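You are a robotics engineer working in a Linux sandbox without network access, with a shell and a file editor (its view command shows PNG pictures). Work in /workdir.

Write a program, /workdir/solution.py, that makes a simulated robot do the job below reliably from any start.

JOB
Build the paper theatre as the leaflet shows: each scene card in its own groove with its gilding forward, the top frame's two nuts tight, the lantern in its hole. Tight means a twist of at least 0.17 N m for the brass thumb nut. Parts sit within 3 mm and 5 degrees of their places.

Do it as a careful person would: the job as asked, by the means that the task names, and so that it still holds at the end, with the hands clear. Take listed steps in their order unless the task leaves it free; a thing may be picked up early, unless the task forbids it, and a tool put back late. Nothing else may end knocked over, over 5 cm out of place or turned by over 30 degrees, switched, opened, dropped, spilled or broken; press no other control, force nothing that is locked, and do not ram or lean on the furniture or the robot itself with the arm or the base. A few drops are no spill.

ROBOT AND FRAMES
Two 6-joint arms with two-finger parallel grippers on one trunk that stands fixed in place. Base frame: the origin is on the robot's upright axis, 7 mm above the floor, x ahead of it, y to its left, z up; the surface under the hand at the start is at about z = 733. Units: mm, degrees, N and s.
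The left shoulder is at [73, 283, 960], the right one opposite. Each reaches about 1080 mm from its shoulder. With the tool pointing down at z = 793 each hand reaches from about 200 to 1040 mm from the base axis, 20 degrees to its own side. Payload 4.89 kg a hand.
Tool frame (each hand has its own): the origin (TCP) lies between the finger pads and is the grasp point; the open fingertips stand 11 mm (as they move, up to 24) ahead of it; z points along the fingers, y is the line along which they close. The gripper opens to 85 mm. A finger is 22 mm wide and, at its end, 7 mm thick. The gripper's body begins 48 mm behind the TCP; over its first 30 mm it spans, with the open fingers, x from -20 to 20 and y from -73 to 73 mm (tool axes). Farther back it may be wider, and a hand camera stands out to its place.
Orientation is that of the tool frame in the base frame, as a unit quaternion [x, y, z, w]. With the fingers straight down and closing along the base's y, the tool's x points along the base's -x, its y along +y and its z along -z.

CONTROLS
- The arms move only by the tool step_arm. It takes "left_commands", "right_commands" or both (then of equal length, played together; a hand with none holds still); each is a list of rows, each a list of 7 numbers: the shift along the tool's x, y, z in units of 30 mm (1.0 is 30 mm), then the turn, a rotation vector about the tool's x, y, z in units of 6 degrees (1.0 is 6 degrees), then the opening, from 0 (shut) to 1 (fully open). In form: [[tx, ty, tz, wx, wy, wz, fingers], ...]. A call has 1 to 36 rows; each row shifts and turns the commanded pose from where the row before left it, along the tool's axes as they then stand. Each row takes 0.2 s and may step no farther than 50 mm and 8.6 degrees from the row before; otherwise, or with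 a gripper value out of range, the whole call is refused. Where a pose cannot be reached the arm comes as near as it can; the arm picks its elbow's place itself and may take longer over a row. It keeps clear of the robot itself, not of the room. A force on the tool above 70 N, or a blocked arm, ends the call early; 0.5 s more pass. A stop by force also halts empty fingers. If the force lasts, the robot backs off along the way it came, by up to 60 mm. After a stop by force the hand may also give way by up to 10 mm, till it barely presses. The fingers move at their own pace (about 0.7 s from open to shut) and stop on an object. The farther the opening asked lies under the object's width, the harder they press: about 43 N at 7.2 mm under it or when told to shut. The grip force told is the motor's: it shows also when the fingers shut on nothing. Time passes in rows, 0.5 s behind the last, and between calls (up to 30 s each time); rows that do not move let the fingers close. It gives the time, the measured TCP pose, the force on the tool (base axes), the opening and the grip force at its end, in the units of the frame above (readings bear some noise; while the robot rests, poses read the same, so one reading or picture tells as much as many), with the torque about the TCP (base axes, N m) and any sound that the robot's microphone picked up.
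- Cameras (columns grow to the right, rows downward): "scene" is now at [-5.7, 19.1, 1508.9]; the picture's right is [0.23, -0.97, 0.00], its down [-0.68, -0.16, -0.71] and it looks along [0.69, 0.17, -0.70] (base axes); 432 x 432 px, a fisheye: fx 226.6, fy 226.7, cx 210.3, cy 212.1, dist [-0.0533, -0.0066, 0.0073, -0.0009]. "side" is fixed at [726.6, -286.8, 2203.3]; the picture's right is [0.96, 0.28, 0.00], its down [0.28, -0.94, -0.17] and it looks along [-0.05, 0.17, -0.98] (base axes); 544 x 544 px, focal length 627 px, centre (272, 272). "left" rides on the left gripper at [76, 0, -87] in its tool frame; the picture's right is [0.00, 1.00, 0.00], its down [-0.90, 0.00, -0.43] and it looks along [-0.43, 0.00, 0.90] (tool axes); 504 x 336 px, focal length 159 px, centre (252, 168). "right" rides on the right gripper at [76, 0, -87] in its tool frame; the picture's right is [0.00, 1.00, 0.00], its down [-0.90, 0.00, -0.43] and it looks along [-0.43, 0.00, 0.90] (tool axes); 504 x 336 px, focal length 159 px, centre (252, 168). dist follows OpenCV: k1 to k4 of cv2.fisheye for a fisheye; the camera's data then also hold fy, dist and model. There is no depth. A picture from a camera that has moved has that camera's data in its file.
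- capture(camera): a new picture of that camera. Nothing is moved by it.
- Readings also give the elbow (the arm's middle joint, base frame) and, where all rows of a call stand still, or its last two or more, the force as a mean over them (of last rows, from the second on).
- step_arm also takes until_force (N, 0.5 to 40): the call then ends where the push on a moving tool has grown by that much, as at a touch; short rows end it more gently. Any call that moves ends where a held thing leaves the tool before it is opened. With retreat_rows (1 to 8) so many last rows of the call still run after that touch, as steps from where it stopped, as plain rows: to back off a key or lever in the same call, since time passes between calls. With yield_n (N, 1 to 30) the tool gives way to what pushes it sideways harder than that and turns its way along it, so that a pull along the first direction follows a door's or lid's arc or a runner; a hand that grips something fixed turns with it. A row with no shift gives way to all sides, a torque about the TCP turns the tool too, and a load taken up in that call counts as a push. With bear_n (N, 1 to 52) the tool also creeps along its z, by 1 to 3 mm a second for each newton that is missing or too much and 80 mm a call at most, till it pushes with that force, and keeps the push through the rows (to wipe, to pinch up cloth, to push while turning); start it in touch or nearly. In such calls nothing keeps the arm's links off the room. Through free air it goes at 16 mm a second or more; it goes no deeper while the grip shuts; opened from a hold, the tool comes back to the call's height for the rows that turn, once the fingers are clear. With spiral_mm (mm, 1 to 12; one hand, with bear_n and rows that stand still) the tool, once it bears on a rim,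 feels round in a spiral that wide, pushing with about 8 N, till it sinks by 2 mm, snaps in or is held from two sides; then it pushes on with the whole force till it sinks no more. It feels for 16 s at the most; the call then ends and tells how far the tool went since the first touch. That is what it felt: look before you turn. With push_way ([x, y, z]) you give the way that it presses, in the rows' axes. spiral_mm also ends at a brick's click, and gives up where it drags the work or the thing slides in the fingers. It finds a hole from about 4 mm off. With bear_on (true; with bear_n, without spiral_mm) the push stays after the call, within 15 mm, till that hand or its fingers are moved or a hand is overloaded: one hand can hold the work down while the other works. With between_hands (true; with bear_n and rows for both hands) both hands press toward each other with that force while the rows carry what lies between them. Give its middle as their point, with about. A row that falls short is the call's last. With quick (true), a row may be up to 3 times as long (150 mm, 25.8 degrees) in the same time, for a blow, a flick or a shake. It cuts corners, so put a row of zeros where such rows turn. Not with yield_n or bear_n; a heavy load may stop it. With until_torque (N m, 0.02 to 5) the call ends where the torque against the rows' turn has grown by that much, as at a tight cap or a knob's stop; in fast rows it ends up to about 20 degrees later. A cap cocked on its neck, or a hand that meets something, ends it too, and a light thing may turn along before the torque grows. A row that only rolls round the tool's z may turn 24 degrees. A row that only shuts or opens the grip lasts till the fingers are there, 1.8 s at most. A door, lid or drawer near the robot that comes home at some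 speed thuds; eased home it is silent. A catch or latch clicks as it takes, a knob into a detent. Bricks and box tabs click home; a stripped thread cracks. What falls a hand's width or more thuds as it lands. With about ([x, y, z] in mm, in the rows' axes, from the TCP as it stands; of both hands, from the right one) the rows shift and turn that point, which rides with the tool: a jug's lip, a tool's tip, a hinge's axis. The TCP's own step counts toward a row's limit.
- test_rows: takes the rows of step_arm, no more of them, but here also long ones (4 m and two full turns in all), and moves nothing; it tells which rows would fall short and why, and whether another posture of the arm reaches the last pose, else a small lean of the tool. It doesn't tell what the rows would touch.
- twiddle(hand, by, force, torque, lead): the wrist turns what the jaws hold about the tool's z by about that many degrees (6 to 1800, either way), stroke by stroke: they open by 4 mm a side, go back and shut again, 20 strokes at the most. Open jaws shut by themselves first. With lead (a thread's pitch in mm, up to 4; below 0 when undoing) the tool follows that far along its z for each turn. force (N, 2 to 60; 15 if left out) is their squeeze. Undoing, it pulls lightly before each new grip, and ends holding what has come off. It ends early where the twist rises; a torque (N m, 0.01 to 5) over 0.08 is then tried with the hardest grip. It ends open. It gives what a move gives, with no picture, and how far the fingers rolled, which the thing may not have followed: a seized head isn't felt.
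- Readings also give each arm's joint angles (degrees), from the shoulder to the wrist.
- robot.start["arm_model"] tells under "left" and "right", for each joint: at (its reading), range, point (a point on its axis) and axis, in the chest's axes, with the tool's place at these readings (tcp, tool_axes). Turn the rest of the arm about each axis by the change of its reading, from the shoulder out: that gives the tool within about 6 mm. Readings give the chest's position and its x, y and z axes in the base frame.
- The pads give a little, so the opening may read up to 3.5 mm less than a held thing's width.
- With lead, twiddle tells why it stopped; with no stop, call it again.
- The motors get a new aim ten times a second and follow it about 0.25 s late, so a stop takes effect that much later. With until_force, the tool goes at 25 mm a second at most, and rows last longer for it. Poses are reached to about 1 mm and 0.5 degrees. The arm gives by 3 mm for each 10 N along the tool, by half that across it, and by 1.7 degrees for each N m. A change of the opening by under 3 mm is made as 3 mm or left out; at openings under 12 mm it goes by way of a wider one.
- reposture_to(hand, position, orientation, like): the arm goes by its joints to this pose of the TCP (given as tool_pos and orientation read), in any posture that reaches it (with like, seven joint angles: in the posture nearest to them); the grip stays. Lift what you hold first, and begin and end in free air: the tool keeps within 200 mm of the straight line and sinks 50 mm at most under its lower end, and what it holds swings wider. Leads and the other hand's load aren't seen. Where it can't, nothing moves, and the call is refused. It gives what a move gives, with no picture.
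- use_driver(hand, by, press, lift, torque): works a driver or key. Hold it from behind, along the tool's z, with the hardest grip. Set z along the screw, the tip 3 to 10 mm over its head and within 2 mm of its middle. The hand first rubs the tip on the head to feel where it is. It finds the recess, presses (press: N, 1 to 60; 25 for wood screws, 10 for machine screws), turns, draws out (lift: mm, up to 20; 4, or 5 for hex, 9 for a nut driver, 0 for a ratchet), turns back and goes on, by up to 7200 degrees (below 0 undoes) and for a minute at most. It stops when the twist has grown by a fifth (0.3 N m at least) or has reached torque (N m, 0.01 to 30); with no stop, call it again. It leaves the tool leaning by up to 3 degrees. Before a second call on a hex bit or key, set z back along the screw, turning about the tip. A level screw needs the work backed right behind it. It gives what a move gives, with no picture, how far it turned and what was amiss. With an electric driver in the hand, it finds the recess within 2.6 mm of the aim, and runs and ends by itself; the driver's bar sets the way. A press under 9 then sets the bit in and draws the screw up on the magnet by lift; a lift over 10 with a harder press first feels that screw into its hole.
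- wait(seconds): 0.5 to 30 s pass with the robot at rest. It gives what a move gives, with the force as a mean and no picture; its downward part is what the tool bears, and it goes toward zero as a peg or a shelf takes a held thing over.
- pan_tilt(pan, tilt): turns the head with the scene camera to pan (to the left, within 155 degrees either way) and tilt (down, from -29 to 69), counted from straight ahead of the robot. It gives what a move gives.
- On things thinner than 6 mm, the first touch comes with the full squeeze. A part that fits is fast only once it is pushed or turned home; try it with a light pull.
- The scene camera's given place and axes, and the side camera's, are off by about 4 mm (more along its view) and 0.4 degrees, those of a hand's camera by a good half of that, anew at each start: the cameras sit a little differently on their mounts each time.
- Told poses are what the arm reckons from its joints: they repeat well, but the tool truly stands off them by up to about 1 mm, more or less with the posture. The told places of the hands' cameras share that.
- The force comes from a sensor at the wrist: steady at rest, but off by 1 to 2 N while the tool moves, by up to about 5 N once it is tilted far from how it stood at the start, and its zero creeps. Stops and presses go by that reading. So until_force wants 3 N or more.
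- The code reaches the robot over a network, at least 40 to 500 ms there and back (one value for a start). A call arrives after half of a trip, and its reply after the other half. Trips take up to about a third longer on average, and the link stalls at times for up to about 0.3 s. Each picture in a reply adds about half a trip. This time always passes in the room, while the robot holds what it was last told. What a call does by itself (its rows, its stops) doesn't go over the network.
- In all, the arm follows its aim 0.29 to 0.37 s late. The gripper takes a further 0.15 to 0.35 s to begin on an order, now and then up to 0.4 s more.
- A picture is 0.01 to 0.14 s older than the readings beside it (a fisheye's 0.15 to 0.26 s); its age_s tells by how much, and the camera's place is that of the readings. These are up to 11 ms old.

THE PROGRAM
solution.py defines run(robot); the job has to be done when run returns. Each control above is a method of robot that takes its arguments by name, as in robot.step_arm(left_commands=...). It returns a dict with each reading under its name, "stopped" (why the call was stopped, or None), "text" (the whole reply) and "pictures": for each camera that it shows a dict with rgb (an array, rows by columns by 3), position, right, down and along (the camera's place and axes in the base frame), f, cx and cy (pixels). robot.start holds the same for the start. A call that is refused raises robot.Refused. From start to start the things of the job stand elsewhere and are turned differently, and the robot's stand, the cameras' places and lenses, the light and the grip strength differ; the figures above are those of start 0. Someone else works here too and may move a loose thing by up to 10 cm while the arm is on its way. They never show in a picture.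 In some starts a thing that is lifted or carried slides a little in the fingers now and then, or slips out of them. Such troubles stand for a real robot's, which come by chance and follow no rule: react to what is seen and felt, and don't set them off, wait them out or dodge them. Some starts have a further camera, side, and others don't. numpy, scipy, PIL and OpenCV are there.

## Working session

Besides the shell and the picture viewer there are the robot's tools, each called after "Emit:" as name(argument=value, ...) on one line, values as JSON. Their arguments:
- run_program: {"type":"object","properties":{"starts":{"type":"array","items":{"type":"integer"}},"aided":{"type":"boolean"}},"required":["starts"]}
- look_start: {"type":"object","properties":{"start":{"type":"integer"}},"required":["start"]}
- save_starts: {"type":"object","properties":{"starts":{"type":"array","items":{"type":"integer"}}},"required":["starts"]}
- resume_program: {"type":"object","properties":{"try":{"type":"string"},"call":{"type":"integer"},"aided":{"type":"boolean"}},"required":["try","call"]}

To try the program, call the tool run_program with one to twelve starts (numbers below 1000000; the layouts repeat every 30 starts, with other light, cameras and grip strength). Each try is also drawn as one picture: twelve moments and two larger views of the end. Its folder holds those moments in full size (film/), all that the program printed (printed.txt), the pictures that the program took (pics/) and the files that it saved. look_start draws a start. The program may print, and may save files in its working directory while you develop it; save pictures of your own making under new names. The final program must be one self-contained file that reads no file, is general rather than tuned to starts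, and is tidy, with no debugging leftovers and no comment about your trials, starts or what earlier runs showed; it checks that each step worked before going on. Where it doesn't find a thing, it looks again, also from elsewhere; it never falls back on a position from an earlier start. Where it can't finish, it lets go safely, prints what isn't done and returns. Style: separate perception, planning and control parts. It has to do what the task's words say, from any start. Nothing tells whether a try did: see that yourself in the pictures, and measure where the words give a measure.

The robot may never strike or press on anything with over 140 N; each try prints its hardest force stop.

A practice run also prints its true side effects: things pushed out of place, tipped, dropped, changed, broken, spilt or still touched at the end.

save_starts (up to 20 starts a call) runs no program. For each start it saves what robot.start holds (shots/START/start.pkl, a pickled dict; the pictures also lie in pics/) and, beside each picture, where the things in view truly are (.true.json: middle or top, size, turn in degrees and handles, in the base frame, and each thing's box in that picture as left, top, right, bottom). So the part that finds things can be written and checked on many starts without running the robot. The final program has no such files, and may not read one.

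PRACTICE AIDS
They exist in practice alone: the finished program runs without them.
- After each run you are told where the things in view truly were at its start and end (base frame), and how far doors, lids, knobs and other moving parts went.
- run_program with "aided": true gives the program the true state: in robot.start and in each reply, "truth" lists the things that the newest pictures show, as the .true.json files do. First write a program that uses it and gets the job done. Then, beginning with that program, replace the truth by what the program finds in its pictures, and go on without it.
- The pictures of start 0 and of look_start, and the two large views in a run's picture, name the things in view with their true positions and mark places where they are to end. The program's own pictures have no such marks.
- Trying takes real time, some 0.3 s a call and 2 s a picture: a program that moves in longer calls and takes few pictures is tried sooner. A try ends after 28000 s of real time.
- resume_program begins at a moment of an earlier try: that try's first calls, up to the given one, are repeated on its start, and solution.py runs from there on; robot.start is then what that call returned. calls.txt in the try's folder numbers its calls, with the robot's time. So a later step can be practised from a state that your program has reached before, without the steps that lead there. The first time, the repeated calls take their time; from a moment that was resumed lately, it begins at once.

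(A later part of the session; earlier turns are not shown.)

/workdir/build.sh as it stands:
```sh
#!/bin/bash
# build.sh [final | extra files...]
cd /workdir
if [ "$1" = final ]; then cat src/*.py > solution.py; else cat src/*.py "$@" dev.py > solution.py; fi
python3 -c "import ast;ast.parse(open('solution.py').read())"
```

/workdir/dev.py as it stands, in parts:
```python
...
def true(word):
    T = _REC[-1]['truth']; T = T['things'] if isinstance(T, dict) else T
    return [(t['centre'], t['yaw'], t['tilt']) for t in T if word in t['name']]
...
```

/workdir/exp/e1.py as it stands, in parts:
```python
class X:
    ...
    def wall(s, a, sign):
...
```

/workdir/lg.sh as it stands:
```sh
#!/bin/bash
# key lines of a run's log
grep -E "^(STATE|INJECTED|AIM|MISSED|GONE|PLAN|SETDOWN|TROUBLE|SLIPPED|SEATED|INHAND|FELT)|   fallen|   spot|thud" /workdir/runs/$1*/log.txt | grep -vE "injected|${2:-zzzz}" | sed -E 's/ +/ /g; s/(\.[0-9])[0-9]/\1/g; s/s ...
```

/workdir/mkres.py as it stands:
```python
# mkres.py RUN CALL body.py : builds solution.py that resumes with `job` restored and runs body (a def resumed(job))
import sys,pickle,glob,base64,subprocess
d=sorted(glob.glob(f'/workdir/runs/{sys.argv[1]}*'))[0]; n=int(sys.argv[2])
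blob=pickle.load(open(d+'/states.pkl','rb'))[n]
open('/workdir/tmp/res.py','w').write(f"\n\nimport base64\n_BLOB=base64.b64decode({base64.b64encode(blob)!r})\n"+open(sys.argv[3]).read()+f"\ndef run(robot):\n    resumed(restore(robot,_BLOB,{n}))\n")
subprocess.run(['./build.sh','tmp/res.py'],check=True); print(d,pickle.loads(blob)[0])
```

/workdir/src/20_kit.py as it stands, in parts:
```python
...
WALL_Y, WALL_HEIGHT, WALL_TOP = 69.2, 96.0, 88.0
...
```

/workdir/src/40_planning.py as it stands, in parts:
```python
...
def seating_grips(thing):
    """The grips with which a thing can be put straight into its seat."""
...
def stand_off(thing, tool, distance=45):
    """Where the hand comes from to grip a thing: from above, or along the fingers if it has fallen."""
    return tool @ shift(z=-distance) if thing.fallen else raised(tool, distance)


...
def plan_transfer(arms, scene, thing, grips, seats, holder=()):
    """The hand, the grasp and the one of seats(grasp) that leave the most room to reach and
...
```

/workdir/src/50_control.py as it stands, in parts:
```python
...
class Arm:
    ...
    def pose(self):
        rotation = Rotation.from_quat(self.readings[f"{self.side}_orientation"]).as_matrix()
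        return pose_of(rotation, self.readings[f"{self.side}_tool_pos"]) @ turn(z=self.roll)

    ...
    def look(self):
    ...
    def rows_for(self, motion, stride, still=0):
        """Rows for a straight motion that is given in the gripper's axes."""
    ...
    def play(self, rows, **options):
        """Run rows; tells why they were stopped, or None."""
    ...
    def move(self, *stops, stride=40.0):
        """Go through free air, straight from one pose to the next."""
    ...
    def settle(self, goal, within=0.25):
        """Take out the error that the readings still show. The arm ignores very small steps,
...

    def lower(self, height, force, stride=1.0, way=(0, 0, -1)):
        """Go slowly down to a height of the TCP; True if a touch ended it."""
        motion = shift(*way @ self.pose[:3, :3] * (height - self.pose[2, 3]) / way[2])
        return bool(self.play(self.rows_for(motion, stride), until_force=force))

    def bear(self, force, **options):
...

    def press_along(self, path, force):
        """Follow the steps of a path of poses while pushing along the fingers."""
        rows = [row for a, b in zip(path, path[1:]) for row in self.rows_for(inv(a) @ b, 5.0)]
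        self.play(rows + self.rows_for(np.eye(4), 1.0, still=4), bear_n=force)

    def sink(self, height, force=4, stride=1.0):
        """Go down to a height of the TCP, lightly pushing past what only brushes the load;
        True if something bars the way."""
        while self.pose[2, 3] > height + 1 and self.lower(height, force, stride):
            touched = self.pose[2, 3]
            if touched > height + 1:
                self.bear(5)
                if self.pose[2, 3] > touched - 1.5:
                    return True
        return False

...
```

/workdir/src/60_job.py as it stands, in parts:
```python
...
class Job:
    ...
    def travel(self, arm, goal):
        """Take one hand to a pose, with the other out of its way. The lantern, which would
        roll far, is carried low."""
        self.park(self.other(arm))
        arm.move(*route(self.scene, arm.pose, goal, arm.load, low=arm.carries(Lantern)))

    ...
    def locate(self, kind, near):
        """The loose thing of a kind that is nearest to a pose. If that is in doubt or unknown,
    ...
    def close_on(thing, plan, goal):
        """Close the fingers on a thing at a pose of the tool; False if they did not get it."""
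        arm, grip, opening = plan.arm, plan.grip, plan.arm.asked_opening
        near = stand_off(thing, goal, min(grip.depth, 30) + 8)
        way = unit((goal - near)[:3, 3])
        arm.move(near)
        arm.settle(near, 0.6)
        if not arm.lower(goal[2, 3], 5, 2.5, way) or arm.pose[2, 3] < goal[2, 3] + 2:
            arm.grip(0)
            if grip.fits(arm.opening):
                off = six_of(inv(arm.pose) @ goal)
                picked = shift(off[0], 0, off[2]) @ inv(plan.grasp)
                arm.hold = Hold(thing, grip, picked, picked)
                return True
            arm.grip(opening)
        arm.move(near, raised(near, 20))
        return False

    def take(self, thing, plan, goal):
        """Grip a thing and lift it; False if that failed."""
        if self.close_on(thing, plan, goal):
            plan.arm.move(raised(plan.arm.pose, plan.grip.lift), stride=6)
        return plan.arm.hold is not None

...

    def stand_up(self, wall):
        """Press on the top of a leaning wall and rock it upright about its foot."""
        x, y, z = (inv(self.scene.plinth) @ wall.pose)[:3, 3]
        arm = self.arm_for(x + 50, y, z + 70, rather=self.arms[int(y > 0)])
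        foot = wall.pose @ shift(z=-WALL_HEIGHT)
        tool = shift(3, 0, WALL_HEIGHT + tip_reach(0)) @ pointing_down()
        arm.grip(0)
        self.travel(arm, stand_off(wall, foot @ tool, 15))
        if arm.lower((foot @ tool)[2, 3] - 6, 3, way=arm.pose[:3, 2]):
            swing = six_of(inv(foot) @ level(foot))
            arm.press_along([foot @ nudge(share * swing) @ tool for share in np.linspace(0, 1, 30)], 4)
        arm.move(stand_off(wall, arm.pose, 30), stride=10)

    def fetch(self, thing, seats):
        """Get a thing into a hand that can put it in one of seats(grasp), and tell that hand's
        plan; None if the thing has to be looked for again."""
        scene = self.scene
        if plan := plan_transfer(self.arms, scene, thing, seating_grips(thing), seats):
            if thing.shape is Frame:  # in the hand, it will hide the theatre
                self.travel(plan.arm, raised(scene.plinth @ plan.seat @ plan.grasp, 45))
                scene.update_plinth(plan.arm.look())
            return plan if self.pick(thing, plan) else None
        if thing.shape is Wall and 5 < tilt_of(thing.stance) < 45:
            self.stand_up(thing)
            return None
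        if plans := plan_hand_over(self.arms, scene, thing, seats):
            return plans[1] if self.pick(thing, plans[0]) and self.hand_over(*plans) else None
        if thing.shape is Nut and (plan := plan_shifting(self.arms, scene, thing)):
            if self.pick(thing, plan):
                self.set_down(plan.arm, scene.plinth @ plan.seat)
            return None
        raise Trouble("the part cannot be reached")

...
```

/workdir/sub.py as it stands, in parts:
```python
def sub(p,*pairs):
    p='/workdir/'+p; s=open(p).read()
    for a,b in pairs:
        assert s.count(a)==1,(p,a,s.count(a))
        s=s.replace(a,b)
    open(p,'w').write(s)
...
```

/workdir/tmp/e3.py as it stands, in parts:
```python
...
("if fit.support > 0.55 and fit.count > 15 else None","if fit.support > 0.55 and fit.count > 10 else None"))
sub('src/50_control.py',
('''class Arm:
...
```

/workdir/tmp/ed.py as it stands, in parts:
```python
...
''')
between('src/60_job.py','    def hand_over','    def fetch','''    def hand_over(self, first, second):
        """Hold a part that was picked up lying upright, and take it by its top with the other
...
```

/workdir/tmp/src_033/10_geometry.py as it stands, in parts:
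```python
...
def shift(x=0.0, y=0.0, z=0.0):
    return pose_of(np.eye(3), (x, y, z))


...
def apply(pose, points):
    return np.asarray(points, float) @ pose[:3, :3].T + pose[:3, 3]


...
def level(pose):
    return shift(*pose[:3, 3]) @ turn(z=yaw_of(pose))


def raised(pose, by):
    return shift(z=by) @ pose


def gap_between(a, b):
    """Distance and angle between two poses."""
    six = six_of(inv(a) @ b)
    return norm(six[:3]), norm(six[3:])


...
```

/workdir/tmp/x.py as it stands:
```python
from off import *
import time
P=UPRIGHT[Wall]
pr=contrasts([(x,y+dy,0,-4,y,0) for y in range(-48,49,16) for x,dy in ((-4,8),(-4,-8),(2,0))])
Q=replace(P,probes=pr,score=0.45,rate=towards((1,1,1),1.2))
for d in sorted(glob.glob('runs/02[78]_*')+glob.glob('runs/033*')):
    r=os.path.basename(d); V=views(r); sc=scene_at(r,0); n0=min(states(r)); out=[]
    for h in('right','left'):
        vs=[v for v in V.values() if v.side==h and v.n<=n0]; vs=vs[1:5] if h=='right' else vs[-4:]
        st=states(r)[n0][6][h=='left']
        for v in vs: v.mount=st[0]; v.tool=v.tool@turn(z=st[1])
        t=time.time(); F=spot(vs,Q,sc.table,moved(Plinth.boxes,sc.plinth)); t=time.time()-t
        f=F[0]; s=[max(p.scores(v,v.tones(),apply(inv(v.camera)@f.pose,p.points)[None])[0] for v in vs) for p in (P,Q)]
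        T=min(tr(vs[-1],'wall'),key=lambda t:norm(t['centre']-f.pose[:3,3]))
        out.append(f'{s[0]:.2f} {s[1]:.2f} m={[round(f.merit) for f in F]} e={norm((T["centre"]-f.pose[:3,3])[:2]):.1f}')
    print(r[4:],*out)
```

```bash
cd /workdir && cat src/20_kit.py; cat off.py
```

```text
# ======================================================================================
# The kit and the hand. Each part's origin is the middle of its top. The plinth's x axis
# points to the back of the stage, its y axis to the left.
# ======================================================================================

PLINTH_HEIGHT = 18.0
STAGE_X = 16.0  # the middle of the walls, the studs and the middle groove
STUD_Y, STUD_TOP, STUD_RADIUS = 88.0, 110.0, 2.55
LANTERN_HOLE = (-71.1, 42.1)
WALL_Y, WALL_HEIGHT, WALL_TOP = 69.2, 96.0, 88.0
GROOVE_PITCH, GROOVE_WIDTH = 16.0, 4.4
GROOVES = GROOVE_PITCH * np.arange(3, -4, -1)  # from the back to the front
CARD_WIDTH, CARD_HEIGHT, CARD_THICKNESS = 134.0, 86.0, 3.0
FRAME_THICKNESS, FRAME_BAR = 9.0, 17.0
FRAME_TOP = WALL_TOP + FRAME_THICKNESS
NUT_HEIGHT, NUT_RADIUS = 14.0, 12.2
THREAD_PITCH, THREAD_TURNS = 1.0, 6.0  # from where a nut rests on its stud down to the frame
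TIGHT = 0.18  # N m; the twist that a nut has to show, a little above the 0.17 that is asked for
TIGHTEST = 0.28  # N m; a tight nut is turned on up to this twist, or till the fingers slip
LANTERN_HEIGHT, LANTERN_PEG, LANTERN_RADIUS = 67.0, 7.0, 7.5
RACK_HEIGHT = 20.0
RACK_FLOOR = 5.0  # walls, cards and the lantern stand this far above the table

# The leaflet's order, from the back groove to the front one. Each card's colour is given
# as the logarithm of its red, green and blue against those of the plinth.
CARDS = {"sky": (0.14, 0.3, 0.64), "hill": (0.57, 0.37, 0.68), "town": (0.1, 0.64, 0.62),
         "forest": (0.28, 0.55, 0.09), "fence": (0.97, 0.58, 0.09), "curtain": (0.84, 0.09, 0.02),
         "arch": (1.14, 1.09, 0.93)}
# The width of the bars beside a card's window, and how far under its top they stand free.
SIDE_BARS = {"hill": (11, 19), "town": (11, 19), "forest": (11, 19), "fence": (11, 19),
             "curtain": (19, 52), "arch": (11, 48)}
GLASS, PEWTER = (1.08, 0.95, 0.43), (0.65, 0.66, 0.62)  # the lantern's colours


def line(a, b, spacing=4.0, trim=1.5, bright=0):
    """Edge samples from a to b: point, direction, and the brighter side as seen from above
    (1 left, -1 right, 0 either)."""
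    a, b = np.asarray(a, float), np.asarray(b, float)
    length, way = norm(b - a), unit(b - a)
    count = max(1, int((length - 2 * trim) / spacing) + 1)
    at = np.linspace(trim, length - trim, count) if count > 1 else np.array([length / 2])
    return np.c_[a + at[:, None] * way, np.tile(way, (count, 1)), np.full(count, bright)]


def circle(x, y, z, radius, count=20, bright=0):
    """Edge samples round a level circle; bright is 1 if the inside is the brighter side."""
    a = np.linspace(0, 2 * np.pi, count, endpoint=False)
    c, s, zero = np.cos(a), np.sin(a), np.zeros(count)
    return np.c_[x + radius * c, y + radius * s, z + zero, -s, c, zero, bright + zero]


def flanks(eye, low, high, spacing, x=0.0, y=0.0):
    """The two outlines of an upright rod or cone whose ends are given as (z, radius)."""
    across = np.cross(unit([eye[0] - x, eye[1] - y, 0]), [0, 0, 1])
    return np.vstack([line(*(side * radius * across + (x, y, z) for z, radius in (low, high)),
                           spacing, 0) for side in (1, -1)])


def near_rim(eye, z, radius, count):
    """The part of a level circle that faces the eye."""
    rim = circle(0, 0, z, radius, count)
    return rim[unit(rim[:, :2]) @ unit(eye[:2]) > 0.6]


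def rectangle(half_x, half_y, x=0.0, y=0.0):
    return [(x + half_x, y + half_y), (x - half_x, y + half_y),
            (x - half_x, y - half_y), (x + half_x, y - half_y)]


def prism(eye, corners, depth, spacing=4.0, trim=1.5, bright=0, foot=False, uprights=False):
    """Visible edges of an upright prism whose top (z = 0) has the material to the left of
    its corners. Top edges that a narrow side face would blur are left out."""
    corners = np.c_[corners, np.zeros(len(corners))]
    sides = list(zip(corners, np.roll(corners, -1, 0)))
    facing = [np.cross(unit(b - a), [0, 0, 1]) @ (eye - a) for a, b in sides]
    down, edges = np.array([0, 0, -depth]), [np.zeros((0, 7))]
    for i, (a, b) in enumerate(sides):
        width = facing[i] * depth / (eye[2] + depth) / max(eye[2], 1.0)
        if width < 0.002:
            edges.append(line(a, b, spacing, trim, bright))
        elif width > 0.025 and not bright:
            edges.append(line(a, b, spacing, trim))
        if foot and facing[i] > 0:
            edges.append(line(a + down, b + down, spacing, trim))
        if uprights and (facing[i] > 0) != (facing[i - 1] > 0):
            edges.append(line(a, a + down, 2 * spacing, 4))
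    return np.vstack(edges)


class Plinth:
    boxes = [Box.spanning((-86, 86), (-100, 100), (-PLINTH_HEIGHT, 0))] + [
        Box.spanning((STAGE_X - 2, STAGE_X + 2), (y - 2, y + 2), (0, STUD_TOP))
        for y in (STUD_Y, -STUD_Y)]

    @staticmethod
    def edges(eye):
        edges = [prism(eye, rectangle(86, 100), PLINTH_HEIGHT, 6, 8, bright=-1),
                 circle(*LANTERN_HOLE, 0, 9.5, bright=1)]
        for side in (1, -1):
            slot = rectangle(62.7, 7.6, STAGE_X, side * WALL_Y)
            edges += [line((*a, 0), (*b, 0), 6, 4, bright=-1)
                      for a, b in zip(slot, slot[1:] + slot[:1])]
            edges.append(flanks(eye, (8, STUD_RADIUS), (106, STUD_RADIUS), 5, STAGE_X, side * STUD_Y))
        return np.vstack(edges)


class Wall:
    """Its length lies along y; the grooves face -x."""
    boxes = [Box.spanning((-7, 7), (-62, 62), (-WALL_HEIGHT, 0))]
    solid = [Box.spanning((-1, 7), (-62, 62), (-WALL_HEIGHT, 0))] + [
        Box.spanning((-7, 0), (y - 5.8, y + 5.8), (-WALL_HEIGHT, 0))
        for y in GROOVE_PITCH * np.arange(-3.5, 4)]

    @staticmethod
    def edges(eye):
        edges = [prism(eye, rectangle(7, 62), WALL_HEIGHT, 3, 2, foot=True, uprights=True)]
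        half = GROOVE_WIDTH / 2
        to_groove = np.abs(edges[0][:, 1, None] - GROOVES).min(1)
        edges[0] = edges[0][(edges[0][:, 0] > -6.9) | (to_groove > half + 1.5)]
        for y in GROOVES:
            edges.append(line((-1, y - half, 0), (-1, y + half, 0), 4, 1.5))
            for side in (half, -half):
                edges.append(line((-7, y + side, 0), (-1, y + side, 0), 1.5, 2))
                if eye[0] < -40:
                    edges.append(line((-7, y + side, -5), (-7, y + side, -65), 12, 0))
        return np.vstack(edges)


class Card:
    """Its width lies along y; the gilding faces -x."""
    boxes = [Box.spanning((-1.5, 1.5), (-67, 67), (-CARD_HEIGHT, 0))]
    leeway = 1.0  # pixels; blur makes the thin top look wider

    @staticmethod
    def edges(eye):
        edges = prism(eye, rectangle(1.5, 67), CARD_HEIGHT, 3, 1.5, foot=True, uprights=True)
        corners = np.abs(edges[:, 3]) > 0.5  # seen edge-on, only these tell how the card hangs
        return np.repeat(edges, 1 + corners * np.where(edges[:, 2] < 0, 5, 1), 0)


class Frame:
    boxes = [Box.spanning(x, y, (-FRAME_THICKNESS, 0)) for x, y in (
        ((-66, -49), (-99, 99)), ((49, 66), (-99, 99)),
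        ((-66, 66), (56, 99)), ((-66, 66), (-99, -56)))]

    @staticmethod
    def edges(eye):
        return np.vstack([prism(eye, rectangle(66, 99), FRAME_THICKNESS, 4, 5, bright=1),
                          prism(eye, rectangle(49, 56)[::-1], FRAME_THICKNESS, 4, 4, bright=1),
                          circle(0, STUD_Y, 0, 3.5, 10, -1), circle(0, -STUD_Y, 0, 3.5, 10, -1)])


class Nut:
    boxes = [Box.spanning((-12.5, 12.5), (-12.5, 12.5), (-NUT_HEIGHT, 0))]
    solid = [Box.spanning((-8, 8), (-8, 8), (-NUT_HEIGHT, -1.5))]
    leeway = 1.0

    @staticmethod
    def edges(eye):
        edges = [circle(0, 0, -1.2, NUT_RADIUS, 32), circle(0, 0, 0, 2.7, 10, -1)]
        if norm(eye[:2]) > 0.4 * eye[2]:
            edges.append(near_rim(eye, -9.5, NUT_RADIUS, 24))
        return np.vstack(edges)


class Lantern:
    boxes = [Box.spanning((-7.5, 7.5), (-7.5, 7.5), (-LANTERN_HEIGHT, 0))]
    solid = [Box.spanning((-6.6, 6.6), (-6.6, 6.6), (-6.5, -5)),
             Box.spanning((-5, 5), (-5, 5), (-21, -8)),
             Box.spanning((-2, 2), (-2, 2), (-58, -21))]

    @staticmethod
    def edges(eye):
        edges = [circle(0, 0, -7, LANTERN_RADIUS, 24), flanks(eye, (-47, 2.6), (-25, 2.6), 2.7)]
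        if norm(eye[:2]) < 1.3 * eye[2]:
            return np.vstack([*edges, circle(0, 0, -60, LANTERN_RADIUS, 20)])
        rims = ((-19.8, 5), (-58, LANTERN_RADIUS), (-60, LANTERN_RADIUS), (-LANTERN_HEIGHT, 3))
        return np.vstack([*edges, *(near_rim(eye, z, radius, 20) for z, radius in rims),
                          flanks(eye, (-19, 5), (-9, 6.6), 2), flanks(eye, (-66, 3), (-63, 3), 1.5),
                          flanks(eye, (-60, LANTERN_RADIUS), (-58, LANTERN_RADIUS), 1)])


class Leaflet:
    """It leans back, towards +x; its origin is the middle of its lower edge."""
    SHEET = turn(y=-63) @ shift(148.5)
    boxes = [Box.spanning((-148.5, 148.5), (-210, 210), (-3, 0)).moved(SHEET)]

    @classmethod
    def edges(cls, eye):
        corners = apply(cls.SHEET, np.c_[rectangle(148.5, 210), np.zeros(4)])
        return np.vstack([line(a, b, 8, 5, 1) for a, b in zip(corners, np.roll(corners, -1, 0))])


SHAPES = {**dict.fromkeys(CARDS, Card), "wall": Wall, "leaflet": Leaflet, "frame": Frame,
          "lantern": Lantern, "nut": Nut}
KIT = [*SHAPES, "wall", "nut"]


class Group:
    """Several shapes that stand fixed against each other, as (shape, pose). Cards have play in
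    their grooves, so they only hide edges and add none."""

    def __init__(self, members):
        self.members = list(members)
        self.boxes = [box.moved(pose) for shape, pose in self.members for box in shape.boxes]
        self.solid = [box.moved(pose) for shape, pose in self.members
                      for box in getattr(shape, "solid", shape.boxes)]

    def edges(self, eye):
        edges = [(shape.edges(apply(inv(pose), eye)), pose)
                 for shape, pose in self.members if shape is not Card]
        return np.vstack([np.c_[apply(pose, own[:, :3]), own[:, 3:6] @ pose[:3, :3].T, own[:, 6]]
                          for own, pose in edges])


class OpenHand:
    """The outline of the open gripper as its own camera sees it, in the tool frame."""
    boxes = []
    LINES = (((10.8, 42.6, 7.6), (11.1, 47.4, 7.4), 2), ((7.8, 42.0, 9.2), (-6.2, 43.5, 12.7), 3),
             ((-11.5, 43.15, 4.8), (-11.7, 43.2, -22.45), 3),
             ((17.87, 30.4, -48.03), (17.54, 21.47, -58.45), 1.4),
             ((10.98, 8.69, -48.87), (10.87, 14.66, -48.81), 1.4),
             ((11.35, 2.02, -50.64), (11.37, 6.75, -49.37), 1.4),
             ((12.46, 73.24, -41.81), (11.72, 71.06, -64.92), 1.7),
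             ((18.61, 37.87, -56.92), (18.57, 29.25, -67.08), 1.8),
             ((7.76, 55.0, 1.6), (7.42, 55.53, -20.1), 4))
    BRIGHT = (1, -1, -1, -1, 1, 1, 1, 1, 1)

    @classmethod
    def edges(cls, eye):
        half = np.vstack([line(a, b, spacing, 0, bright)
                          for (a, b, spacing), bright in zip(cls.LINES, cls.BRIGHT)])
        return np.vstack([half, half * [1, -1, 1, 1, -1, 1, -1]])


def tip_reach(opening):
    """How far the fingertips stand ahead of the TCP; the fingers swing on parallel links."""
    return np.sqrt(57.15 ** 2 - (opening / 2 - 5.5) ** 2) - 32.5


def finger_boxes(opening):
    """The gripper's moving parts and palm in the tool frame."""
    tip, y = tip_reach(opening), opening / 2
    boxes = [Box.spanning((-20, 20), (-38, 38), (-90, -48))]
    for s in (1, -1):
        boxes += [Box.spanning((-11, 11), (s * y, s * (y + 7)), (tip - 38, tip)),
                  Box.spanning((-8, 8), (s * y, s * (y + 14)), (tip - 38, tip - 6)),
                  Box.spanning((-20, 20), (s * min(y + 1, 20), s * (y + 33)), (-60, tip - 38)),
                  Box.spanning((-14, 14), (0, s * min(y + 50, 74)), (-90, tip - 58))]
    return boxes


CAMERA_MOUNT = shift(75.5, 0, -87) @ turn(y=-25.5) @ turn(z=90)
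WRIST_BOXES = [Box.spanning((-38, 38), (-38, 38), (-250, -78)),
               Box.spanning((30, 98), (-25, 25), (-120, -76))]


# offline helpers: exec the sources
import glob,pickle,json,os
exec(''.join(open(f).read() for f in sorted(glob.glob('/workdir/src/*.py'))))
np.set_printoptions(precision=2,suppress=True,linewidth=200)
def from_pic(p,pos,w):
    axes=np.array([p[n] for n in("right","down","along")]).T
    R=Rotation.from_matrix(axes@CAMERA_MOUNT[:3,:3].T).as_matrix()
    return View(p['rgb'].astype('f4'),p['f'],np.array([p['cx'],p['cy']])-.5,pose_of(R,pos),CAMERA_MOUNT,w,np.zeros(3))
def start_view(s,h):
    d=pickle.load(open(f'/workdir/shots/{s}/start.pkl','rb')); return from_pic(d['pictures'][h],d[h+'_tool_pos'],85.2)
def things(s):
    th={}
    for c in('scene','side','right','left'):
        for t in json.load(open(f'/workdir/shots/{s%30}/pics/000_{c}.true.json'))['things']: th[(t['name'],tuple(t['centre']))]=t
    return list(th.values())
def true_plinth(s):
    t=[t for t in things(s) if t['name']=='theatre plinth'][0]; return shift(*t['centre'][:2],t['foot_top_z'][0]+PLINTH_HEIGHT)@turn(z=t['yaw']+90)
def rundir(r): return sorted(glob.glob(f'/workdir/runs/{r}*' if '_' not in str(r) else f'/workdir/runs/{r}'))[0]
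def states(r): return {k:pickle.loads(b) for k,b in pickle.load(open(rundir(r)+'/states.pkl','rb')).items()}
def scene_at(r,n):
    S=states(r); st=S[max([k for k in S if k<=n],default=min(S))]; sc=Scene(st[1],[Thing(*t) for t in st[3]],[Thing(*t) for t in st[4]],[Thing(*t) for t in st[5]] if isinstance(st[5],list) else []); return sc
def views(r):
    rec,ov=pickle.load(open(rundir(r)+'/views.pkl','rb')); V={}
    for q in rec:
        v=View(cv2.imdecode(q['jpg'],1).astype('f4'),q['focal'],q['centre'],q['tool'],q['mount'],q['opening'],None); v.n=q['n']; v.side=q['side']; v.ov=ov.get(v.n,{}); v.truth=q['truth']; v.grey=q.get('grey'); V[v.n]=v
    S=states(r)
    if S:
        g=S[min(S)][2]
        for v in V.values(): v.grey=g[v.side=='left'] if isinstance(g,list) else g
    return V
def show(v,k=2,crop=None,ov=True,gamma=.75,flip=False):
    im=cv2.resize((255*(np.clip(v.image[...,::-1],0,255)/255)**gamma).astype('u1'),None,fx=k,fy=k,interpolation=cv2.INTER_CUBIC)
    if ov:
        for px,m in getattr(v,'ov',{}).values():
            for u,e in zip(px,m): cv2.circle(im,tuple(int(x) for x in np.round(((u+.5)*k-.5)*8)),8,(0,255,0) if abs(e)<.6 else (0,0,255),-1,cv2.LINE_AA,3)
    if crop: im=im[int(crop[1]*k):int(crop[3]*k),int(crop[0]*k):int(crop[2]*k)].copy()
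    if flip: im=im[::-1,::-1].copy()
    cv2.putText(im,str(getattr(v,'n','')),(3,14),0,.5,(0,255,255),1)
    return im
def overlay(v,shape,pose,blockers=(),name='o'):
    pts,nn,found,_=match_edges(v,shape,pose,1.5,blockers); px=v.pixels(apply(inv(v.camera)@pose,pts))
    if not hasattr(v,'ov'): v.ov={}
    v.ov[name]=(px,(px*nn).sum(1)-found)
def sheet(ims,cols,out='/workdir/tmp/a.png'):
    H=max(i.shape[0] for i in ims);W=max(i.shape[1] for i in ims); rows=(len(ims)+cols-1)//cols
    S=np.zeros((rows*H,cols*W,3),np.uint8)
    for k,i in enumerate(ims): S[k//cols*H:k//cols*H+i.shape[0],k%cols*W:k%cols*W+i.shape[1]]=i
    cv2.imwrite(out,S)

def crop_at(v,p,half=30,k=6,ov=False):
    u=v.pixels(apply(inv(v.camera),p)); x,y=int(np.clip(u[0]-half,0,504-2*half)),int(np.clip(u[1]-half,0,336-2*half))
    return show(v,k,(x,y,x+2*half,y+2*half),ov=ov)
def startno(d): return int(d.split('start')[-1])
def surveyed(d):
    """views with calibrated mounts and rolls, and the plinth"""
    V=views(os.path.basename(d)); s=startno(d); P=true_plinth(s); out={}
    for h in('right','left'):
        vs=[v for v in V.values() if v.side==h]; m=calibrate_mount(vs[1:4])
        for v in vs: v.mount=m
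        P=spot(vs[1:2],Plinth,shift(z=735))[0].pose
        r,P=calibrate_roll(vs[1:],P)
        for v in vs: v.tool=v.tool@turn(z=r)
        out[h]=(vs,level(P))
    return out
def tr(v,w): return [t for t in ((v.truth['things'] if isinstance(v.truth,dict) else v.truth) or []) if w in t['name']]
```

```bash
cd /workdir && sed -n '/^STATE 60/,/^#80/p' runs/038_start36/log.txt | cut -c1-220 | sed -E 's/ +/ /g'; cat src/10_geometry.py
```

```text
STATE 60 ('fit_wall', -1)
#61 t=129.4 right step_arm n=5 p=[ 610. -279. 892.5] w=84.6 F=[ 0.2 0.7 -0.2] M=[-0.11 0.02 0.01] G=0.1 
#62 t=133.3 right step_arm n=16 p=[ 593.3 -308.8 955.5] w=84.6 F=[ 0.6 -0.1 0.3] M=[0.02 0.1 0.01] G=0.0 
#64 t=134.9 right step_arm n=4 p=[ 629.2 -259.7 925.6] w=84.6 F=[-0.2 -0.5 0.8] M=[ 0.05 -0.05 0. ] G=0.0 
#66 t=136.9 right step_arm n=6 p=[ 690.5 -345.7 915.8] w=84.6 F=[-0.4 -0.2 0.2] M=[ 0.01 -0.04 0.01] G=0.0 
 spot Wall [63, 65, 67]
 fallen Wall [63, 65, 67] [ 587.1 -305.2 804.36] tilt 32 427; [ 587.09 -305.2 804.36] tilt 32 425; [ 587.09 -305.2 804.36] tilt 32 425;
PLAN wall-FALLEN [ -49.55 -240.86 79.55 0.01 -32.23 -0. ] NONE
#68 t=144.2 right step_arm n=5 p=[ 691.5 -345.4 915.6] w=0.0 F=[-0.5 -0.3 0.4] M=[ 0.01 -0.06 -0.01] G=32.0 
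#69 t=146.9 right step_arm n=10 p=[ 542.6 -308.7 879.8] w=0.0 F=[1.7 0.9 0.9] M=[-0.15 0.24 -0.06] G=32.3 
#70 t=150.8 right step_arm n=22 {'until_force': 3} p=[ 551. -308. 867.7] w=0.0 F=[0.1 1.1 1. ] M=[-0.17 0.14 -0.07] G=31.1 stopped in row 17 (right hand): TOUCH 
#71 t=158.3 right step_arm n=34 {'bear_n': 4} p=[ 614.7 -302.7 886.9] w=0.0 F=[ 0. -0.4 2.9] M=[ 0.04 -0.01 0. ] G=31.3 
#72 t=159.8 right step_arm n=4 p=[ 614. -302.6 915.8] w=0.0 F=[-0.2 0.4 0.1] M=[-0.06 -0.06 0.01] G=32.1 
#73 t=162.6 right step_arm n=5 p=[ 614.1 -302.6 915.8] w=85.0 F=[-0.2 0.1 -0.1] M=[-0.03 -0.04 0. ] G=0.1 
#74 t=164.5 right step_arm n=6 p=[ 542.4 -309.4 955. ] w=85.0 F=[ 0.2 -0.1 -0.4] M=[ 0.01 0.01 -0.02] G=0.1 
#76 t=166.1 right step_arm n=4 p=[ 577. -260.2 925.8] w=85.0 F=[ 0.3 -0.5 0.5] M=[0.07 0.01 0.01] G=0.1 
#78 t=168.1 right step_arm n=6 p=[ 641.2 -346.8 915.3] w=85.0 F=[-0.2 0. -0.1] M=[-0.01 -0.05 0.01] G=0.0 
 spot Wall [75, 77, 79]
 fallen Wall [75, 77, 79] [ 586.33 -305.91 804.54] tilt 31 332; [ 586.33 -305.9 804.55] tilt 31 330;
PLAN wall-FALLEN [ -49.69 -241.46 80.15 -0.03 -31.27 -0.07] NONE
#80 t=175.7 right step_arm n=5 p=[ 641.1 -346.6 915.4] w=0.0 F=[0. 0. 0.1] M=[-0.01 -0.02 0. ] G=32.1 
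import itertools
import re
from dataclasses import dataclass, field, replace
from functools import cache

import cv2
import numpy as np
from numpy.linalg import inv, norm
from scipy.optimize import differential_evolution, linear_sum_assignment
from scipy.spatial.transform import Rotation

# ======================================================================================
# Geometry. Poses are 4 x 4 matrices; lengths are in mm, angles in degrees.
# ======================================================================================


def unit(v):
    v = np.asarray(v, float)
    return v / np.maximum(norm(v, axis=-1, keepdims=True), 1e-9)


def pose_of(rotation, position):
    pose = np.eye(4)
    pose[:3, :3], pose[:3, 3] = rotation, position
    return pose


def shift(x=0.0, y=0.0, z=0.0):
    return pose_of(np.eye(3), (x, y, z))


def turn(x=0.0, y=0.0, z=0.0):
    """The pose that turns by this rotation vector."""
    return pose_of(cv2.Rodrigues(np.radians([x, y, z]))[0], 0)


def nudge(six):
    """The pose for a shift (first three numbers) and a rotation vector (last three)."""
    return shift(*six[:3]) @ turn(*six[3:])


def six_of(pose):
    return np.r_[pose[:3, 3], Rotation.from_matrix(pose[:3, :3]).as_rotvec(degrees=True)]


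def apply(pose, points):
    return np.asarray(points, float) @ pose[:3, :3].T + pose[:3, 3]


def yaw_of(pose):
    return np.degrees(np.arctan2(pose[1, 0], pose[0, 0]))


def tilt_of(pose):
    return np.degrees(np.arccos(np.clip(abs(pose[2, 2]), 0, 1)))


def level(pose):
    return shift(*pose[:3, 3]) @ turn(z=yaw_of(pose))


def raised(pose, by):
    return shift(z=by) @ pose


def gap_between(a, b):
    """Distance and angle between two poses."""
    six = six_of(inv(a) @ b)
    return norm(six[:3]), norm(six[3:])


def pointing_down(yaw=0.0, lean=0.0):
    """Tool axes with the fingers down. At yaw 0 the camera is on the -x side; lean swings
    the fingers away from the camera's side."""
    return turn(z=yaw) @ turn(y=180.0 - lean)


@dataclass
class Box:
    pose: np.ndarray
    half: np.ndarray

    @staticmethod
    def spanning(x, y, z):
        spans = np.array([x, y, z], float)
        return Box(shift(*spans.mean(1)), np.abs(spans[:, 1] - spans[:, 0]) / 2)

    def moved(self, pose):
        return Box(pose @ self.pose, self.half)

    def grown(self, by):
        return Box(self.pose, self.half + by)

    def distance(self, points):
        """Signed distance of points from the surface."""
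        out = np.abs(apply(inv(self.pose), points)) - self.half
        return norm(np.maximum(out, 0), axis=-1) + np.minimum(out.max(-1), 0)

    def hides(self, eye, points):
        """Which points lie behind the box as seen from the eye."""
        back = inv(self.pose)
        start = apply(back, eye)
        way = apply(back, points) - start
        way = np.where(np.abs(way) < 1e-9, 1e-9, way)
        a, b = (-self.half - start) / way, (self.half - start) / way
        enter, leave = np.minimum(a, b).max(-1), np.maximum(a, b).min(-1)
        return (enter < leave) & (leave > 0) & (enter < 1)

    def surface(self, spacing=8.0):
        axes = [np.linspace(-h, h, int(2 * h / spacing) + 2) for h in self.half]
        grid = np.stack(np.meshgrid(*axes), -1).reshape(-1, 3)
        return apply(self.pose, grid[(np.abs(grid) >= self.half - 1e-6).any(1)])


def slab(low, high):
    return Box.spanning((-2000, 2000), (-2000, 2000), (low, high))


def moved(boxes, pose):
    return [box.moved(pose) for box in boxes]


class Trouble(Exception):
    """A step did not work out."""


class Slipped(Trouble):
    """What the hand carried has left it."""
```

```bash
cd /workdir && cat > exp/y.py <<'E'
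def resumed(job):
    pa = Arm.press_along
    def pa2(self, path, force):
        for k in range(0, 30, 10):
            pa(self, path[k:k + 11], force); self.look(); print(self.pose[:3,3], self.readings['right_wrist_force'], true('wall')[-1], true('sky'))
            job.arms[1].look()
    Arm.press_along = pa2
    w = job.locate('wall', job.scene.plinth @ shift(0,-200,0))
    job.stand_up(w); job.arms[0].look(); print(true('wall'))
E
python3 mkres.py 038_start36 60 exp/y.py
```

```text
/workdir/runs/038_start36 ('fit_wall', -1)
```

```bash
cd /workdir && sed -n 1,20p runs/038_start36/calls.txt | cut -c1-120
```

```text
1 1.7 s step_arm
2 3.4 s step_arm
3 3.5 s capture
4 7.5 s step_arm
5 9.8 s step_arm
6 9.8 s capture
7 12.2 s step_arm
8 12.2 s capture
9 13.8 s step_arm
10 13.9 s capture
11 15.4 s step_arm
12 15.5 s capture
13 20.8 s step_arm
14 20.8 s capture
15 30.4 s step_arm
16 34.8 s step_arm
17 34.8 s capture
18 37.2 s step_arm
19 37.2 s capture
20 38.8 s step_arm
```

Emit:
resume_program(try="038_start36", call=60, aided=true)

```text
start 36: the program ran to its end; ended at 163 s after 21 calls; force stops 0; side effects: none; picture: runs/039_start36/film.png
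truly, at the start (base frame, mm): grooved wall middle [607.0, 175.0, 801.0], turned -175.0 degrees; grooved wall middle [608.0, -297.0, 801.0], turned -175.0 degrees; sky scene card middle [559.0, -301.0, 796.0], turned -85.0 degrees; hill scene card middle [519.0, 167.0, 796.0], turned -85.0 degrees; town scene card middle [440.0, 160.0, 796.0], turned -85.0 degrees; forest scene card middle [520.0, -305.0, 796.0], turned -85.0 degrees; fence scene card middle [558.0, 170.0, 796.0], turned -85.0 degrees; curtain scene card middle [482.0, -308.0, 796.0], turned -85.0 degrees; arch scene card middle [478.0, 163.0, 796.0], turned -85.0 degrees; top frame middle [722.0, -293.0, 752.0], turned -76.0 degrees; toy street lantern middle [561.0, -422.0, 787.0], turned -85.0 degrees; brass thumb nut middle [625.0, 350.0, 755.0], turned -24.0 degrees; brass thumb nut middle [756.0, -9.0, 755.0], turned -42.0 degrees; theatre plinth middle [590.0, -63.0, 812.0], turned -85.0 degrees; leaflet middle [923.0, -11.0, 881.0], turned -78.0 degrees; fibre paste jar lid middle [953.0, 491.0, 810.0], turned -81.0 degrees
truly, at the end (base frame, mm): grooved wall middle [599.0, 7.0, 806.0], turned -85.0 degrees; grooved wall middle [586.0, -305.0, 805.0], turned -175.0 degrees; sky scene card middle [558.0, -301.0, 796.0], turned -85.0 degrees; hill scene card middle [519.0, 167.0, 796.0], turned -85.0 degrees; town scene card middle [440.0, 160.0, 796.0], turned -85.0 degrees; forest scene card middle [520.0, -305.0, 796.0], turned -85.0 degrees; fence scene card middle [558.0, 170.0, 796.0], turned -85.0 degrees; curtain scene card middle [482.0, -308.0, 796.0], turned -85.0 degrees; arch scene card middle [478.0, 163.0, 796.0], turned -85.0 degrees; top frame middle [722.0, -293.0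, 752.0], turned -76.0 degrees; toy street lantern middle [561.0, -422.0, 787.0], turned -85.0 degrees; brass thumb nut middle [625.0, 350.0, 755.0], turned -24.0 degrees; brass thumb nut middle [756.0, -9.0, 755.0], turned -42.0 degrees; theatre plinth middle [590.0, -63.0, 812.0], turned -85.0 degrees; leaflet middle [923.0, -11.0, 881.0], turned -78.0 degrees
[ 571.8 -306.9  878.2] [-1.5, 0.8, 3.2] ([594.0, -304.0, 810.0], -175.0, 20) [([558.0, -301.0, 796.0], -85.0, 4)]
[ 594.2 -304.9  885. ] [-1.5, 0.8, 4.5] ([603.0, -304.0, 813.0], -175.0, 9) [([558.0, -301.0, 796.0], -85.0, 4)]
[ 614.9 -303.2  887. ] [-0.4, -0.7, 5.2] ([611.0, -303.0, 815.0], -175.0, 1) [([558.0, -301.0, 796.0], -85.0, 4)]
[([599.0, 7.0, 806.0], -85.0, 0), ([586.0, -305.0, 805.0], -175.0, 31)]
```

```bash
cd /workdir && cat sub.py && cat > tmp/e.py <<'E'
from sub import *
import re
p='src/60_job.py'; s=open(p).read()
a=s.index('    def stand_up(self, wall):'); b=s.index('    def fetch(self')
s=s[:a]+'''    def draw_upright(self, wall, leaning, plan):
        """Hook a finger over the top of a wall in a leaning pose, draw it upright between the
        fingers and take it; False if that failed."""
        arm, grip, goal = plan.arm, plan.grip, wall.pose @ plan.grasp
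        edge, finger = (-grip.width / 2, plan.grasp[1, 3], 0), (-grip.opening / 2, plan.grasp[1, 3], 0)
        end = raised(goal, grip.depth - 4)
        hooked = shift(*apply(leaning, edge) - apply(wall.pose, finger)) @ end
        before = shift(*-4 * wall.pose[:3, 0]) @ hooked
        self.scene.loose.remove(wall)
        arm.grip(grip.opening)
        self.travel(arm, raised(before, 20))
        arm.settle(raised(before, 10), 0.4)
        if any(arm.creep(pose, 8) for pose in (before, hooked, end, raised(end, -12))):
            arm.move(raised(arm.pose, 40), stride=6)
            return False
        return self.take(wall, plan, goal)

'''+s[b:]
open(p,'w').write(s)
sub(p,('''            self.stand_up(thing)
            return None
        if plans''','''            leaning, foot = thing.pose, level(thing.pose @ shift(z=-WALL_HEIGHT))
            thing.pose, thing.fallen = raised(foot, WALL_HEIGHT + 4), ()
            if plan := plan_transfer(self.arms, scene, thing, seating_grips(thing), seats):
                return plan if self.draw_upright(thing, leaning, plan) else None
        elif plans'''),
('''        if thing.shape is Nut and (plan := plan_shifting''','''        elif thing.shape is Nut and (plan := plan_shifting'''),
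('near = stand_off(thing, goal, min(grip.depth, 30) + 8)','near = stand_off(thing, goal, min(grip.depth + 8, 38, gap_between(arm.pose, goal)[0]))'))
p='src/50_control.py'; s=open(p).read()
a=s.index('    def press_along'); b=s.index('    def sink(self')
s=s[:a]+s[b:]
open(p,'w').write(s)
sub(p,('''    def lower(self, height, force, stride=1.0, way=(0, 0, -1)):
        """Go slowly down to a height of the TCP; True if a touch ended it."""
        motion = shift(*way @ self.pose[:3, :3] * (height - self.pose[2, 3]) / way[2])
        return bool(self.play(self.rows_for(motion, stride), until_force=force))
''','''    def creep(self, goal, force, stride=2.5):
        """Go slowly to a pose; True if a touch ended it."""
        return bool(self.play(self.rows_for(inv(self.pose) @ goal, stride), until_force=force))

    def lower(self, height, force, stride=1.0, way=(0, 0, -1)):
        """Creep down to a height of the TCP; True if a touch ended it."""
        distance = (height - self.pose[2, 3]) / way[2]
        return self.creep(shift(*distance * np.array(way)) @ self.pose, force, stride)
'''))
E
PYTHONPATH=. python3 tmp/e.py && python3 mkres.py 033_start36 46 exp/x.py
```

```text
def sub(p,*pairs):
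    p='/workdir/'+p; s=open(p).read()
    for a,b in pairs:
        assert s.count(a)==1,(p,a,s.count(a))
        s=s.replace(a,b)
    open(p,'w').write(s)
def between(p,a,b,new):
    p='/workdir/'+p; s=open(p).read(); i=s.index(a); j=s.index(b,i) if b else len(s)
    open(p,'w').write(s[:i]+new+s[j:])
/workdir/runs/033_start36 ('fit_wall', -1)
```

Emit:
resume_program(try="033_start36", call=46, aided=true)

```text
start 36: the program ran to its end; ended at 278 s after 90 calls; force stops 0; side effects: none; picture: runs/040_start36/film.png
truly, at the start (base frame, mm): grooved wall middle [607.0, 175.0, 801.0], turned -175.0 degrees; grooved wall middle [608.0, -297.0, 801.0], turned -175.0 degrees; sky scene card middle [559.0, -301.0, 796.0], turned -85.0 degrees; hill scene card middle [519.0, 167.0, 796.0], turned -85.0 degrees; town scene card middle [440.0, 160.0, 796.0], turned -85.0 degrees; forest scene card middle [520.0, -305.0, 796.0], turned -85.0 degrees; fence scene card middle [558.0, 170.0, 796.0], turned -85.0 degrees; curtain scene card middle [482.0, -308.0, 796.0], turned -85.0 degrees; arch scene card middle [478.0, 163.0, 796.0], turned -85.0 degrees; top frame middle [722.0, -293.0, 752.0], turned -76.0 degrees; toy street lantern middle [561.0, -422.0, 787.0], turned -85.0 degrees; brass thumb nut middle [625.0, 350.0, 755.0], turned -24.0 degrees; brass thumb nut middle [756.0, -9.0, 755.0], turned -42.0 degrees; theatre plinth middle [590.0, -63.0, 812.0], turned -85.0 degrees; leaflet middle [923.0, -11.0, 881.0], turned -78.0 degrees; fibre paste jar lid middle [953.0, 491.0, 810.0], turned -81.0 degrees
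truly, at the end (base frame, mm): grooved wall middle [599.0, 7.0, 806.0], turned -85.0 degrees; grooved wall middle [600.0, -303.0, 809.0], turned -175.0 degrees; sky scene card middle [558.0, -301.0, 796.0], turned -85.0 degrees; hill scene card middle [519.0, 167.0, 796.0], turned -85.0 degrees; town scene card middle [440.0, 160.0, 796.0], turned -85.0 degrees; forest scene card middle [520.0, -305.0, 796.0], turned -85.0 degrees; fence scene card middle [558.0, 170.0, 796.0], turned -85.0 degrees; curtain scene card middle [482.0, -308.0, 796.0], turned -85.0 degrees; arch scene card middle [478.0, 163.0, 796.0], turned -85.0 degrees; top frame middle [722.0, -293.0, 752.0], turned -76.0 degrees; toy street lantern middle [561.0, -422.0, 787.0], turned -85.0 degrees; brass thumb nut middle [625.0, 350.0, 755.0], turned -24.0 degrees; brass thumb nut middle [756.0, -9.0, 755.0], turned -42.0 degrees; theatre plinth middle [590.0, -63.0, 812.0], turned -85.0 degrees; leaflet middle [923.0, -11.0, 881.0], turned -78.0 degrees
FAILED Trouble('the part cannot be reached')
```

```bash
cd /workdir && ./lg.sh 040 'spot'
```

```text
PLAN wall [ -2.3 -234.6 82.9 0.0 -0.6 0.1 ] right grasp [-0. 28. -5.3] pick -84.9 put -89.9 lean 0.0 3.0
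AIM wall [ 0.4 -0.5 -0.8] 0 0 grooved wall
INJECTED wall [([599.0, 7.0, 806.0], -85.0, 0), ([586.0, -304.0, 805.0], -175.0, 32)]
STATE 58 ('fit_wall', -1)
 fallen Wall [61, 63, 65] [ 586.5 -304.0 804.0] tilt 32 441; [ 586.5 -304.0 804.0] tilt 32 441; [ 586.5 -304.0 804.0] tilt 32 439;
PLAN wall-FALLEN [ -49.6 -239.7 79.5 0.0 -31.6 0.0] NONE
PLAN wall [ 0.7 -239.6 97.7 0. 0. 0.0] right grasp [ -0. -28. -5.3] pick 94.9 put -0.0 lean 0.0 3.2
AIM wall [25.5 2.1 10.1] 0 32 grooved wall
MISSED wall
 fallen Wall [83, 85, 87] [ 586.2 -304.0 804.2] tilt 31 427; [ 586.2 -304.0 804.2] tilt 31 427; [ 586.2 -304.0 804.2] tilt 31 427;
PLAN wall-FALLEN [ -49.7 -239.6 79.8 -0.0 -31.4 0.0] NONE
PLAN wall [ 0.3 -239.7 97.9 0. 0. 0.0] right grasp [ -0. -28. -5.3] pick 95.0 put -0.0 lean 0.0 3.2
AIM wall [25.2 2.0 10.3] 0 32 grooved wall
MISSED wall
 fallen Wall [105, 107, 109] [ 586.0 -304.3 803.8] tilt 31 409; [ 586.0 -304.3 803.8] tilt 31 403; [ 586.0 -304.3 803.8] tilt 31 403;
PLAN wall-FALLEN [ -49.7 -239.8 79.5 -0.0 -31.1 0.0] NONE
PLAN wall [ -0.1 -239.8 97.3 0. 0. 0.0] right grasp [ -0. -28. -5.3] pick 94.9 put -0.0 lean 0.0 3.2
 fallen Wall [125, 127, 129]
 fallen Wall [132, 134, 136] [ 601.0 -302.7 808.7] tilt 12 416; [ 597.4 -301.1 807.3] tilt 7 225;
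PLAN wall [ -19.1 -239.5 90. 0.0 -10.7 0.1] NONE
PLAN wall [ -19.1 -239.5 90. 0.0 -10.7 0.1] NONE
PLAN wall [ -19.1 -239.5 90. 0.0 -10.7 0.1] NONE
PLAN wall [ -19.1 -239.5 90. 0.0 -10.7 0.1] NONE
PLAN wall [ -19.1 -239.5 90. 0.0 -10.7 0.1] NONE
PLAN wall [ -19.1 -239.5 90. 0.0 -10.7 0.1] NONE
PLAN wall [ -19.1 -239.5 90. 0.0 -10.7 0.1] NONE
PLAN wall [ -19.1 -239.5 90. 0.0 -10.7 0.1] NONE
PLAN wall [ -19.1 -239.5 90. 0.0 -10.7 0.1] NONE
TROUBLE ('the part cannot be reached',) ['g:1959', 'fit_wall:1778', 'fit:1765', 'fetch:1655']
TROUBLE Trouble('the part cannot be reached') ['run:2033', 'run:1888', 'resumed:1885', 'series:1883', '<lambda>:1885', 'g:1959', 'fit_wall:1778', 'fit:1765', 'fetch:1655'
```

```bash
cd /workdir && sed -n '/^STATE 58/,/^#130/p' runs/040_start36/log.txt | grep -E '^#(6[6-9]|7[0-9]|11[0-9]|12[0-3])' | cut -c1-220 | sed -E 's/ +/ /g; s/M=\[[^]]*\]//'
```

```text
#66 t=141.2 right step_arm n=5 p=[ 691.4 -345.6 916.1] w=34.3 F=[ 0.1 -0.5 0.1]  G=0.1 
#67 t=145.1 right step_arm n=16 p=[ 571.1 -333.6 880.7] w=34.3 F=[ 0. -0.3 1. ]  G=0.1 
#68 t=146.6 right step_arm n=4 p=[ 571.1 -333.8 871.7] w=34.3 F=[-0.3 -0.7 0.1]  G=0.0 
#69 t=148.1 right step_arm n=4 p=[ 571. -332.7 871.8] w=34.3 F=[ 0.3 -0.8 0.2]  G=0.0 
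#70 t=149.6 right step_arm n=4 p=[ 570.4 -334. 871.8] w=34.3 F=[0.4 0. 0.8]  G=0.0 
#71 t=151.1 right step_arm n=4 p=[ 571.1 -333.8 872. ] w=34.3 F=[ 0.2 -0.5 0.5]  G=0.0 
#72 t=152.8 right step_arm n=5 {'until_force': 8} p=[ 571.3 -332.6 862.5] w=34.3 F=[ 0.1 -0.7 -0.5]  G=0.0 
#73 t=153.9 right step_arm n=2 {'until_force': 8} p=[ 574.3 -333.8 861.7] w=34.3 F=[-0.3 0.3 0.3]  G=0.0 
#74 t=158.4 right step_arm n=19 {'until_force': 8} p=[ 614.3 -330.7 884.4] w=34.3 F=[-0.3 0.4 0.3]  G=0.1 
#75 t=160.3 right step_arm n=6 {'until_force': 8} p=[ 614.2 -328.8 872.2] w=34.3 F=[-0.2 -0.5 0.7]  G=0.0 
#76 t=161.4 right step_arm n=2 p=[ 614.4 -329.8 872.2] w=34.3 F=[ 0.3 -0.2 0.6]  G=0.0 
#77 t=163.3 right step_arm n=6 {'until_force': 5} p=[ 614.1 -330. 857.1] w=34.3 F=[0.6 0.1 0.9]  G=0.1 
#78 t=165.6 right step_arm n=5 p=[ 614.1 -330. 857.1] w=0.0 F=[ 0.9 -0.4 0.4]  G=32.2 
#79 t=167.9 right step_arm n=5 p=[ 614.1 -330. 857.1] w=33.9 F=[ 0.9 -0.1 0.8]  G=0.1 
#110 t=232.3 right step_arm n=5 p=[ 690. -340.4 915.6] w=34.3 F=[-0.2 -0.6 0.3]  G=0.1 
#111 t=236.2 right step_arm n=16 p=[ 570.1 -333.5 882. ] w=34.3 F=[0. 0.2 1.1]  G=0.1 
#112 t=237.8 right step_arm n=4 p=[ 571.2 -333.2 872.1] w=34.3 F=[ 0. -0.4 0.2]  G=0.1 
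#113 t=239.3 right step_arm n=4 p=[ 570.5 -334.4 871.7] w=34.3 F=[-0.2 -0.2 0.7]  G=0.0 
#114 t=240.8 right step_arm n=4 p=[ 570.1 -333.3 871.8] w=34.3 F=[-0.2 -0.6 0.2]  G=0.0 
#115 t=242.3 right step_arm n=4 p=[ 571.2 -334.1 872. ] w=34.3 F=[ 0.3 -0.4 0.2]  G=0.0 
#116 t=243.8 right step_arm n=4 p=[ 570.3 -333.2 871.9] w=34.3 F=[ 0.2 -0.2 0.3]  G=0.0 
#117 t=245.3 right step_arm n=4 p=[ 571.3 -334. 872. ] w=34.3 F=[-0.4 0.2 0.5]  G=0.0 
#118 t=247.0 right step_arm n=5 {'until_force': 8} p=[ 570.4 -333.3 861.9] w=34.3 F=[ 0.3 -0.4 0.7]  G=0.0 
#119 t=248.1 right step_arm n=2 {'until_force': 8} p=[ 574.5 -333.3 861.9] w=34.3 F=[ 0.2 -0.2 1. ]  G=0.0 
#120 t=252.4 right step_arm n=18 {'until_force': 8} p=[ 614.4 -329.8 883.8] w=34.3 F=[-0.4 -0.2 0.2]  G=0.1 
#121 t=254.0 right step_arm n=5 {'until_force': 8} p=[ 613.8 -330.1 879.3] w=34.3 F=[ 0.2 -0.1 1.1]  G=0.1 stopped in row 5 (right hand): TOUCH 
#122 t=256.3 right step_arm n=8 p=[ 613.8 -330. 919.1] w=34.3 F=[ 0.1 -0.3 0.1]  G=0.0 
#123 t=258.8 right step_arm n=5 p=[ 613.8 -330. 919. ] w=85.0 F=[-0.1 -0.8 -0.2]  G=0.0 
```

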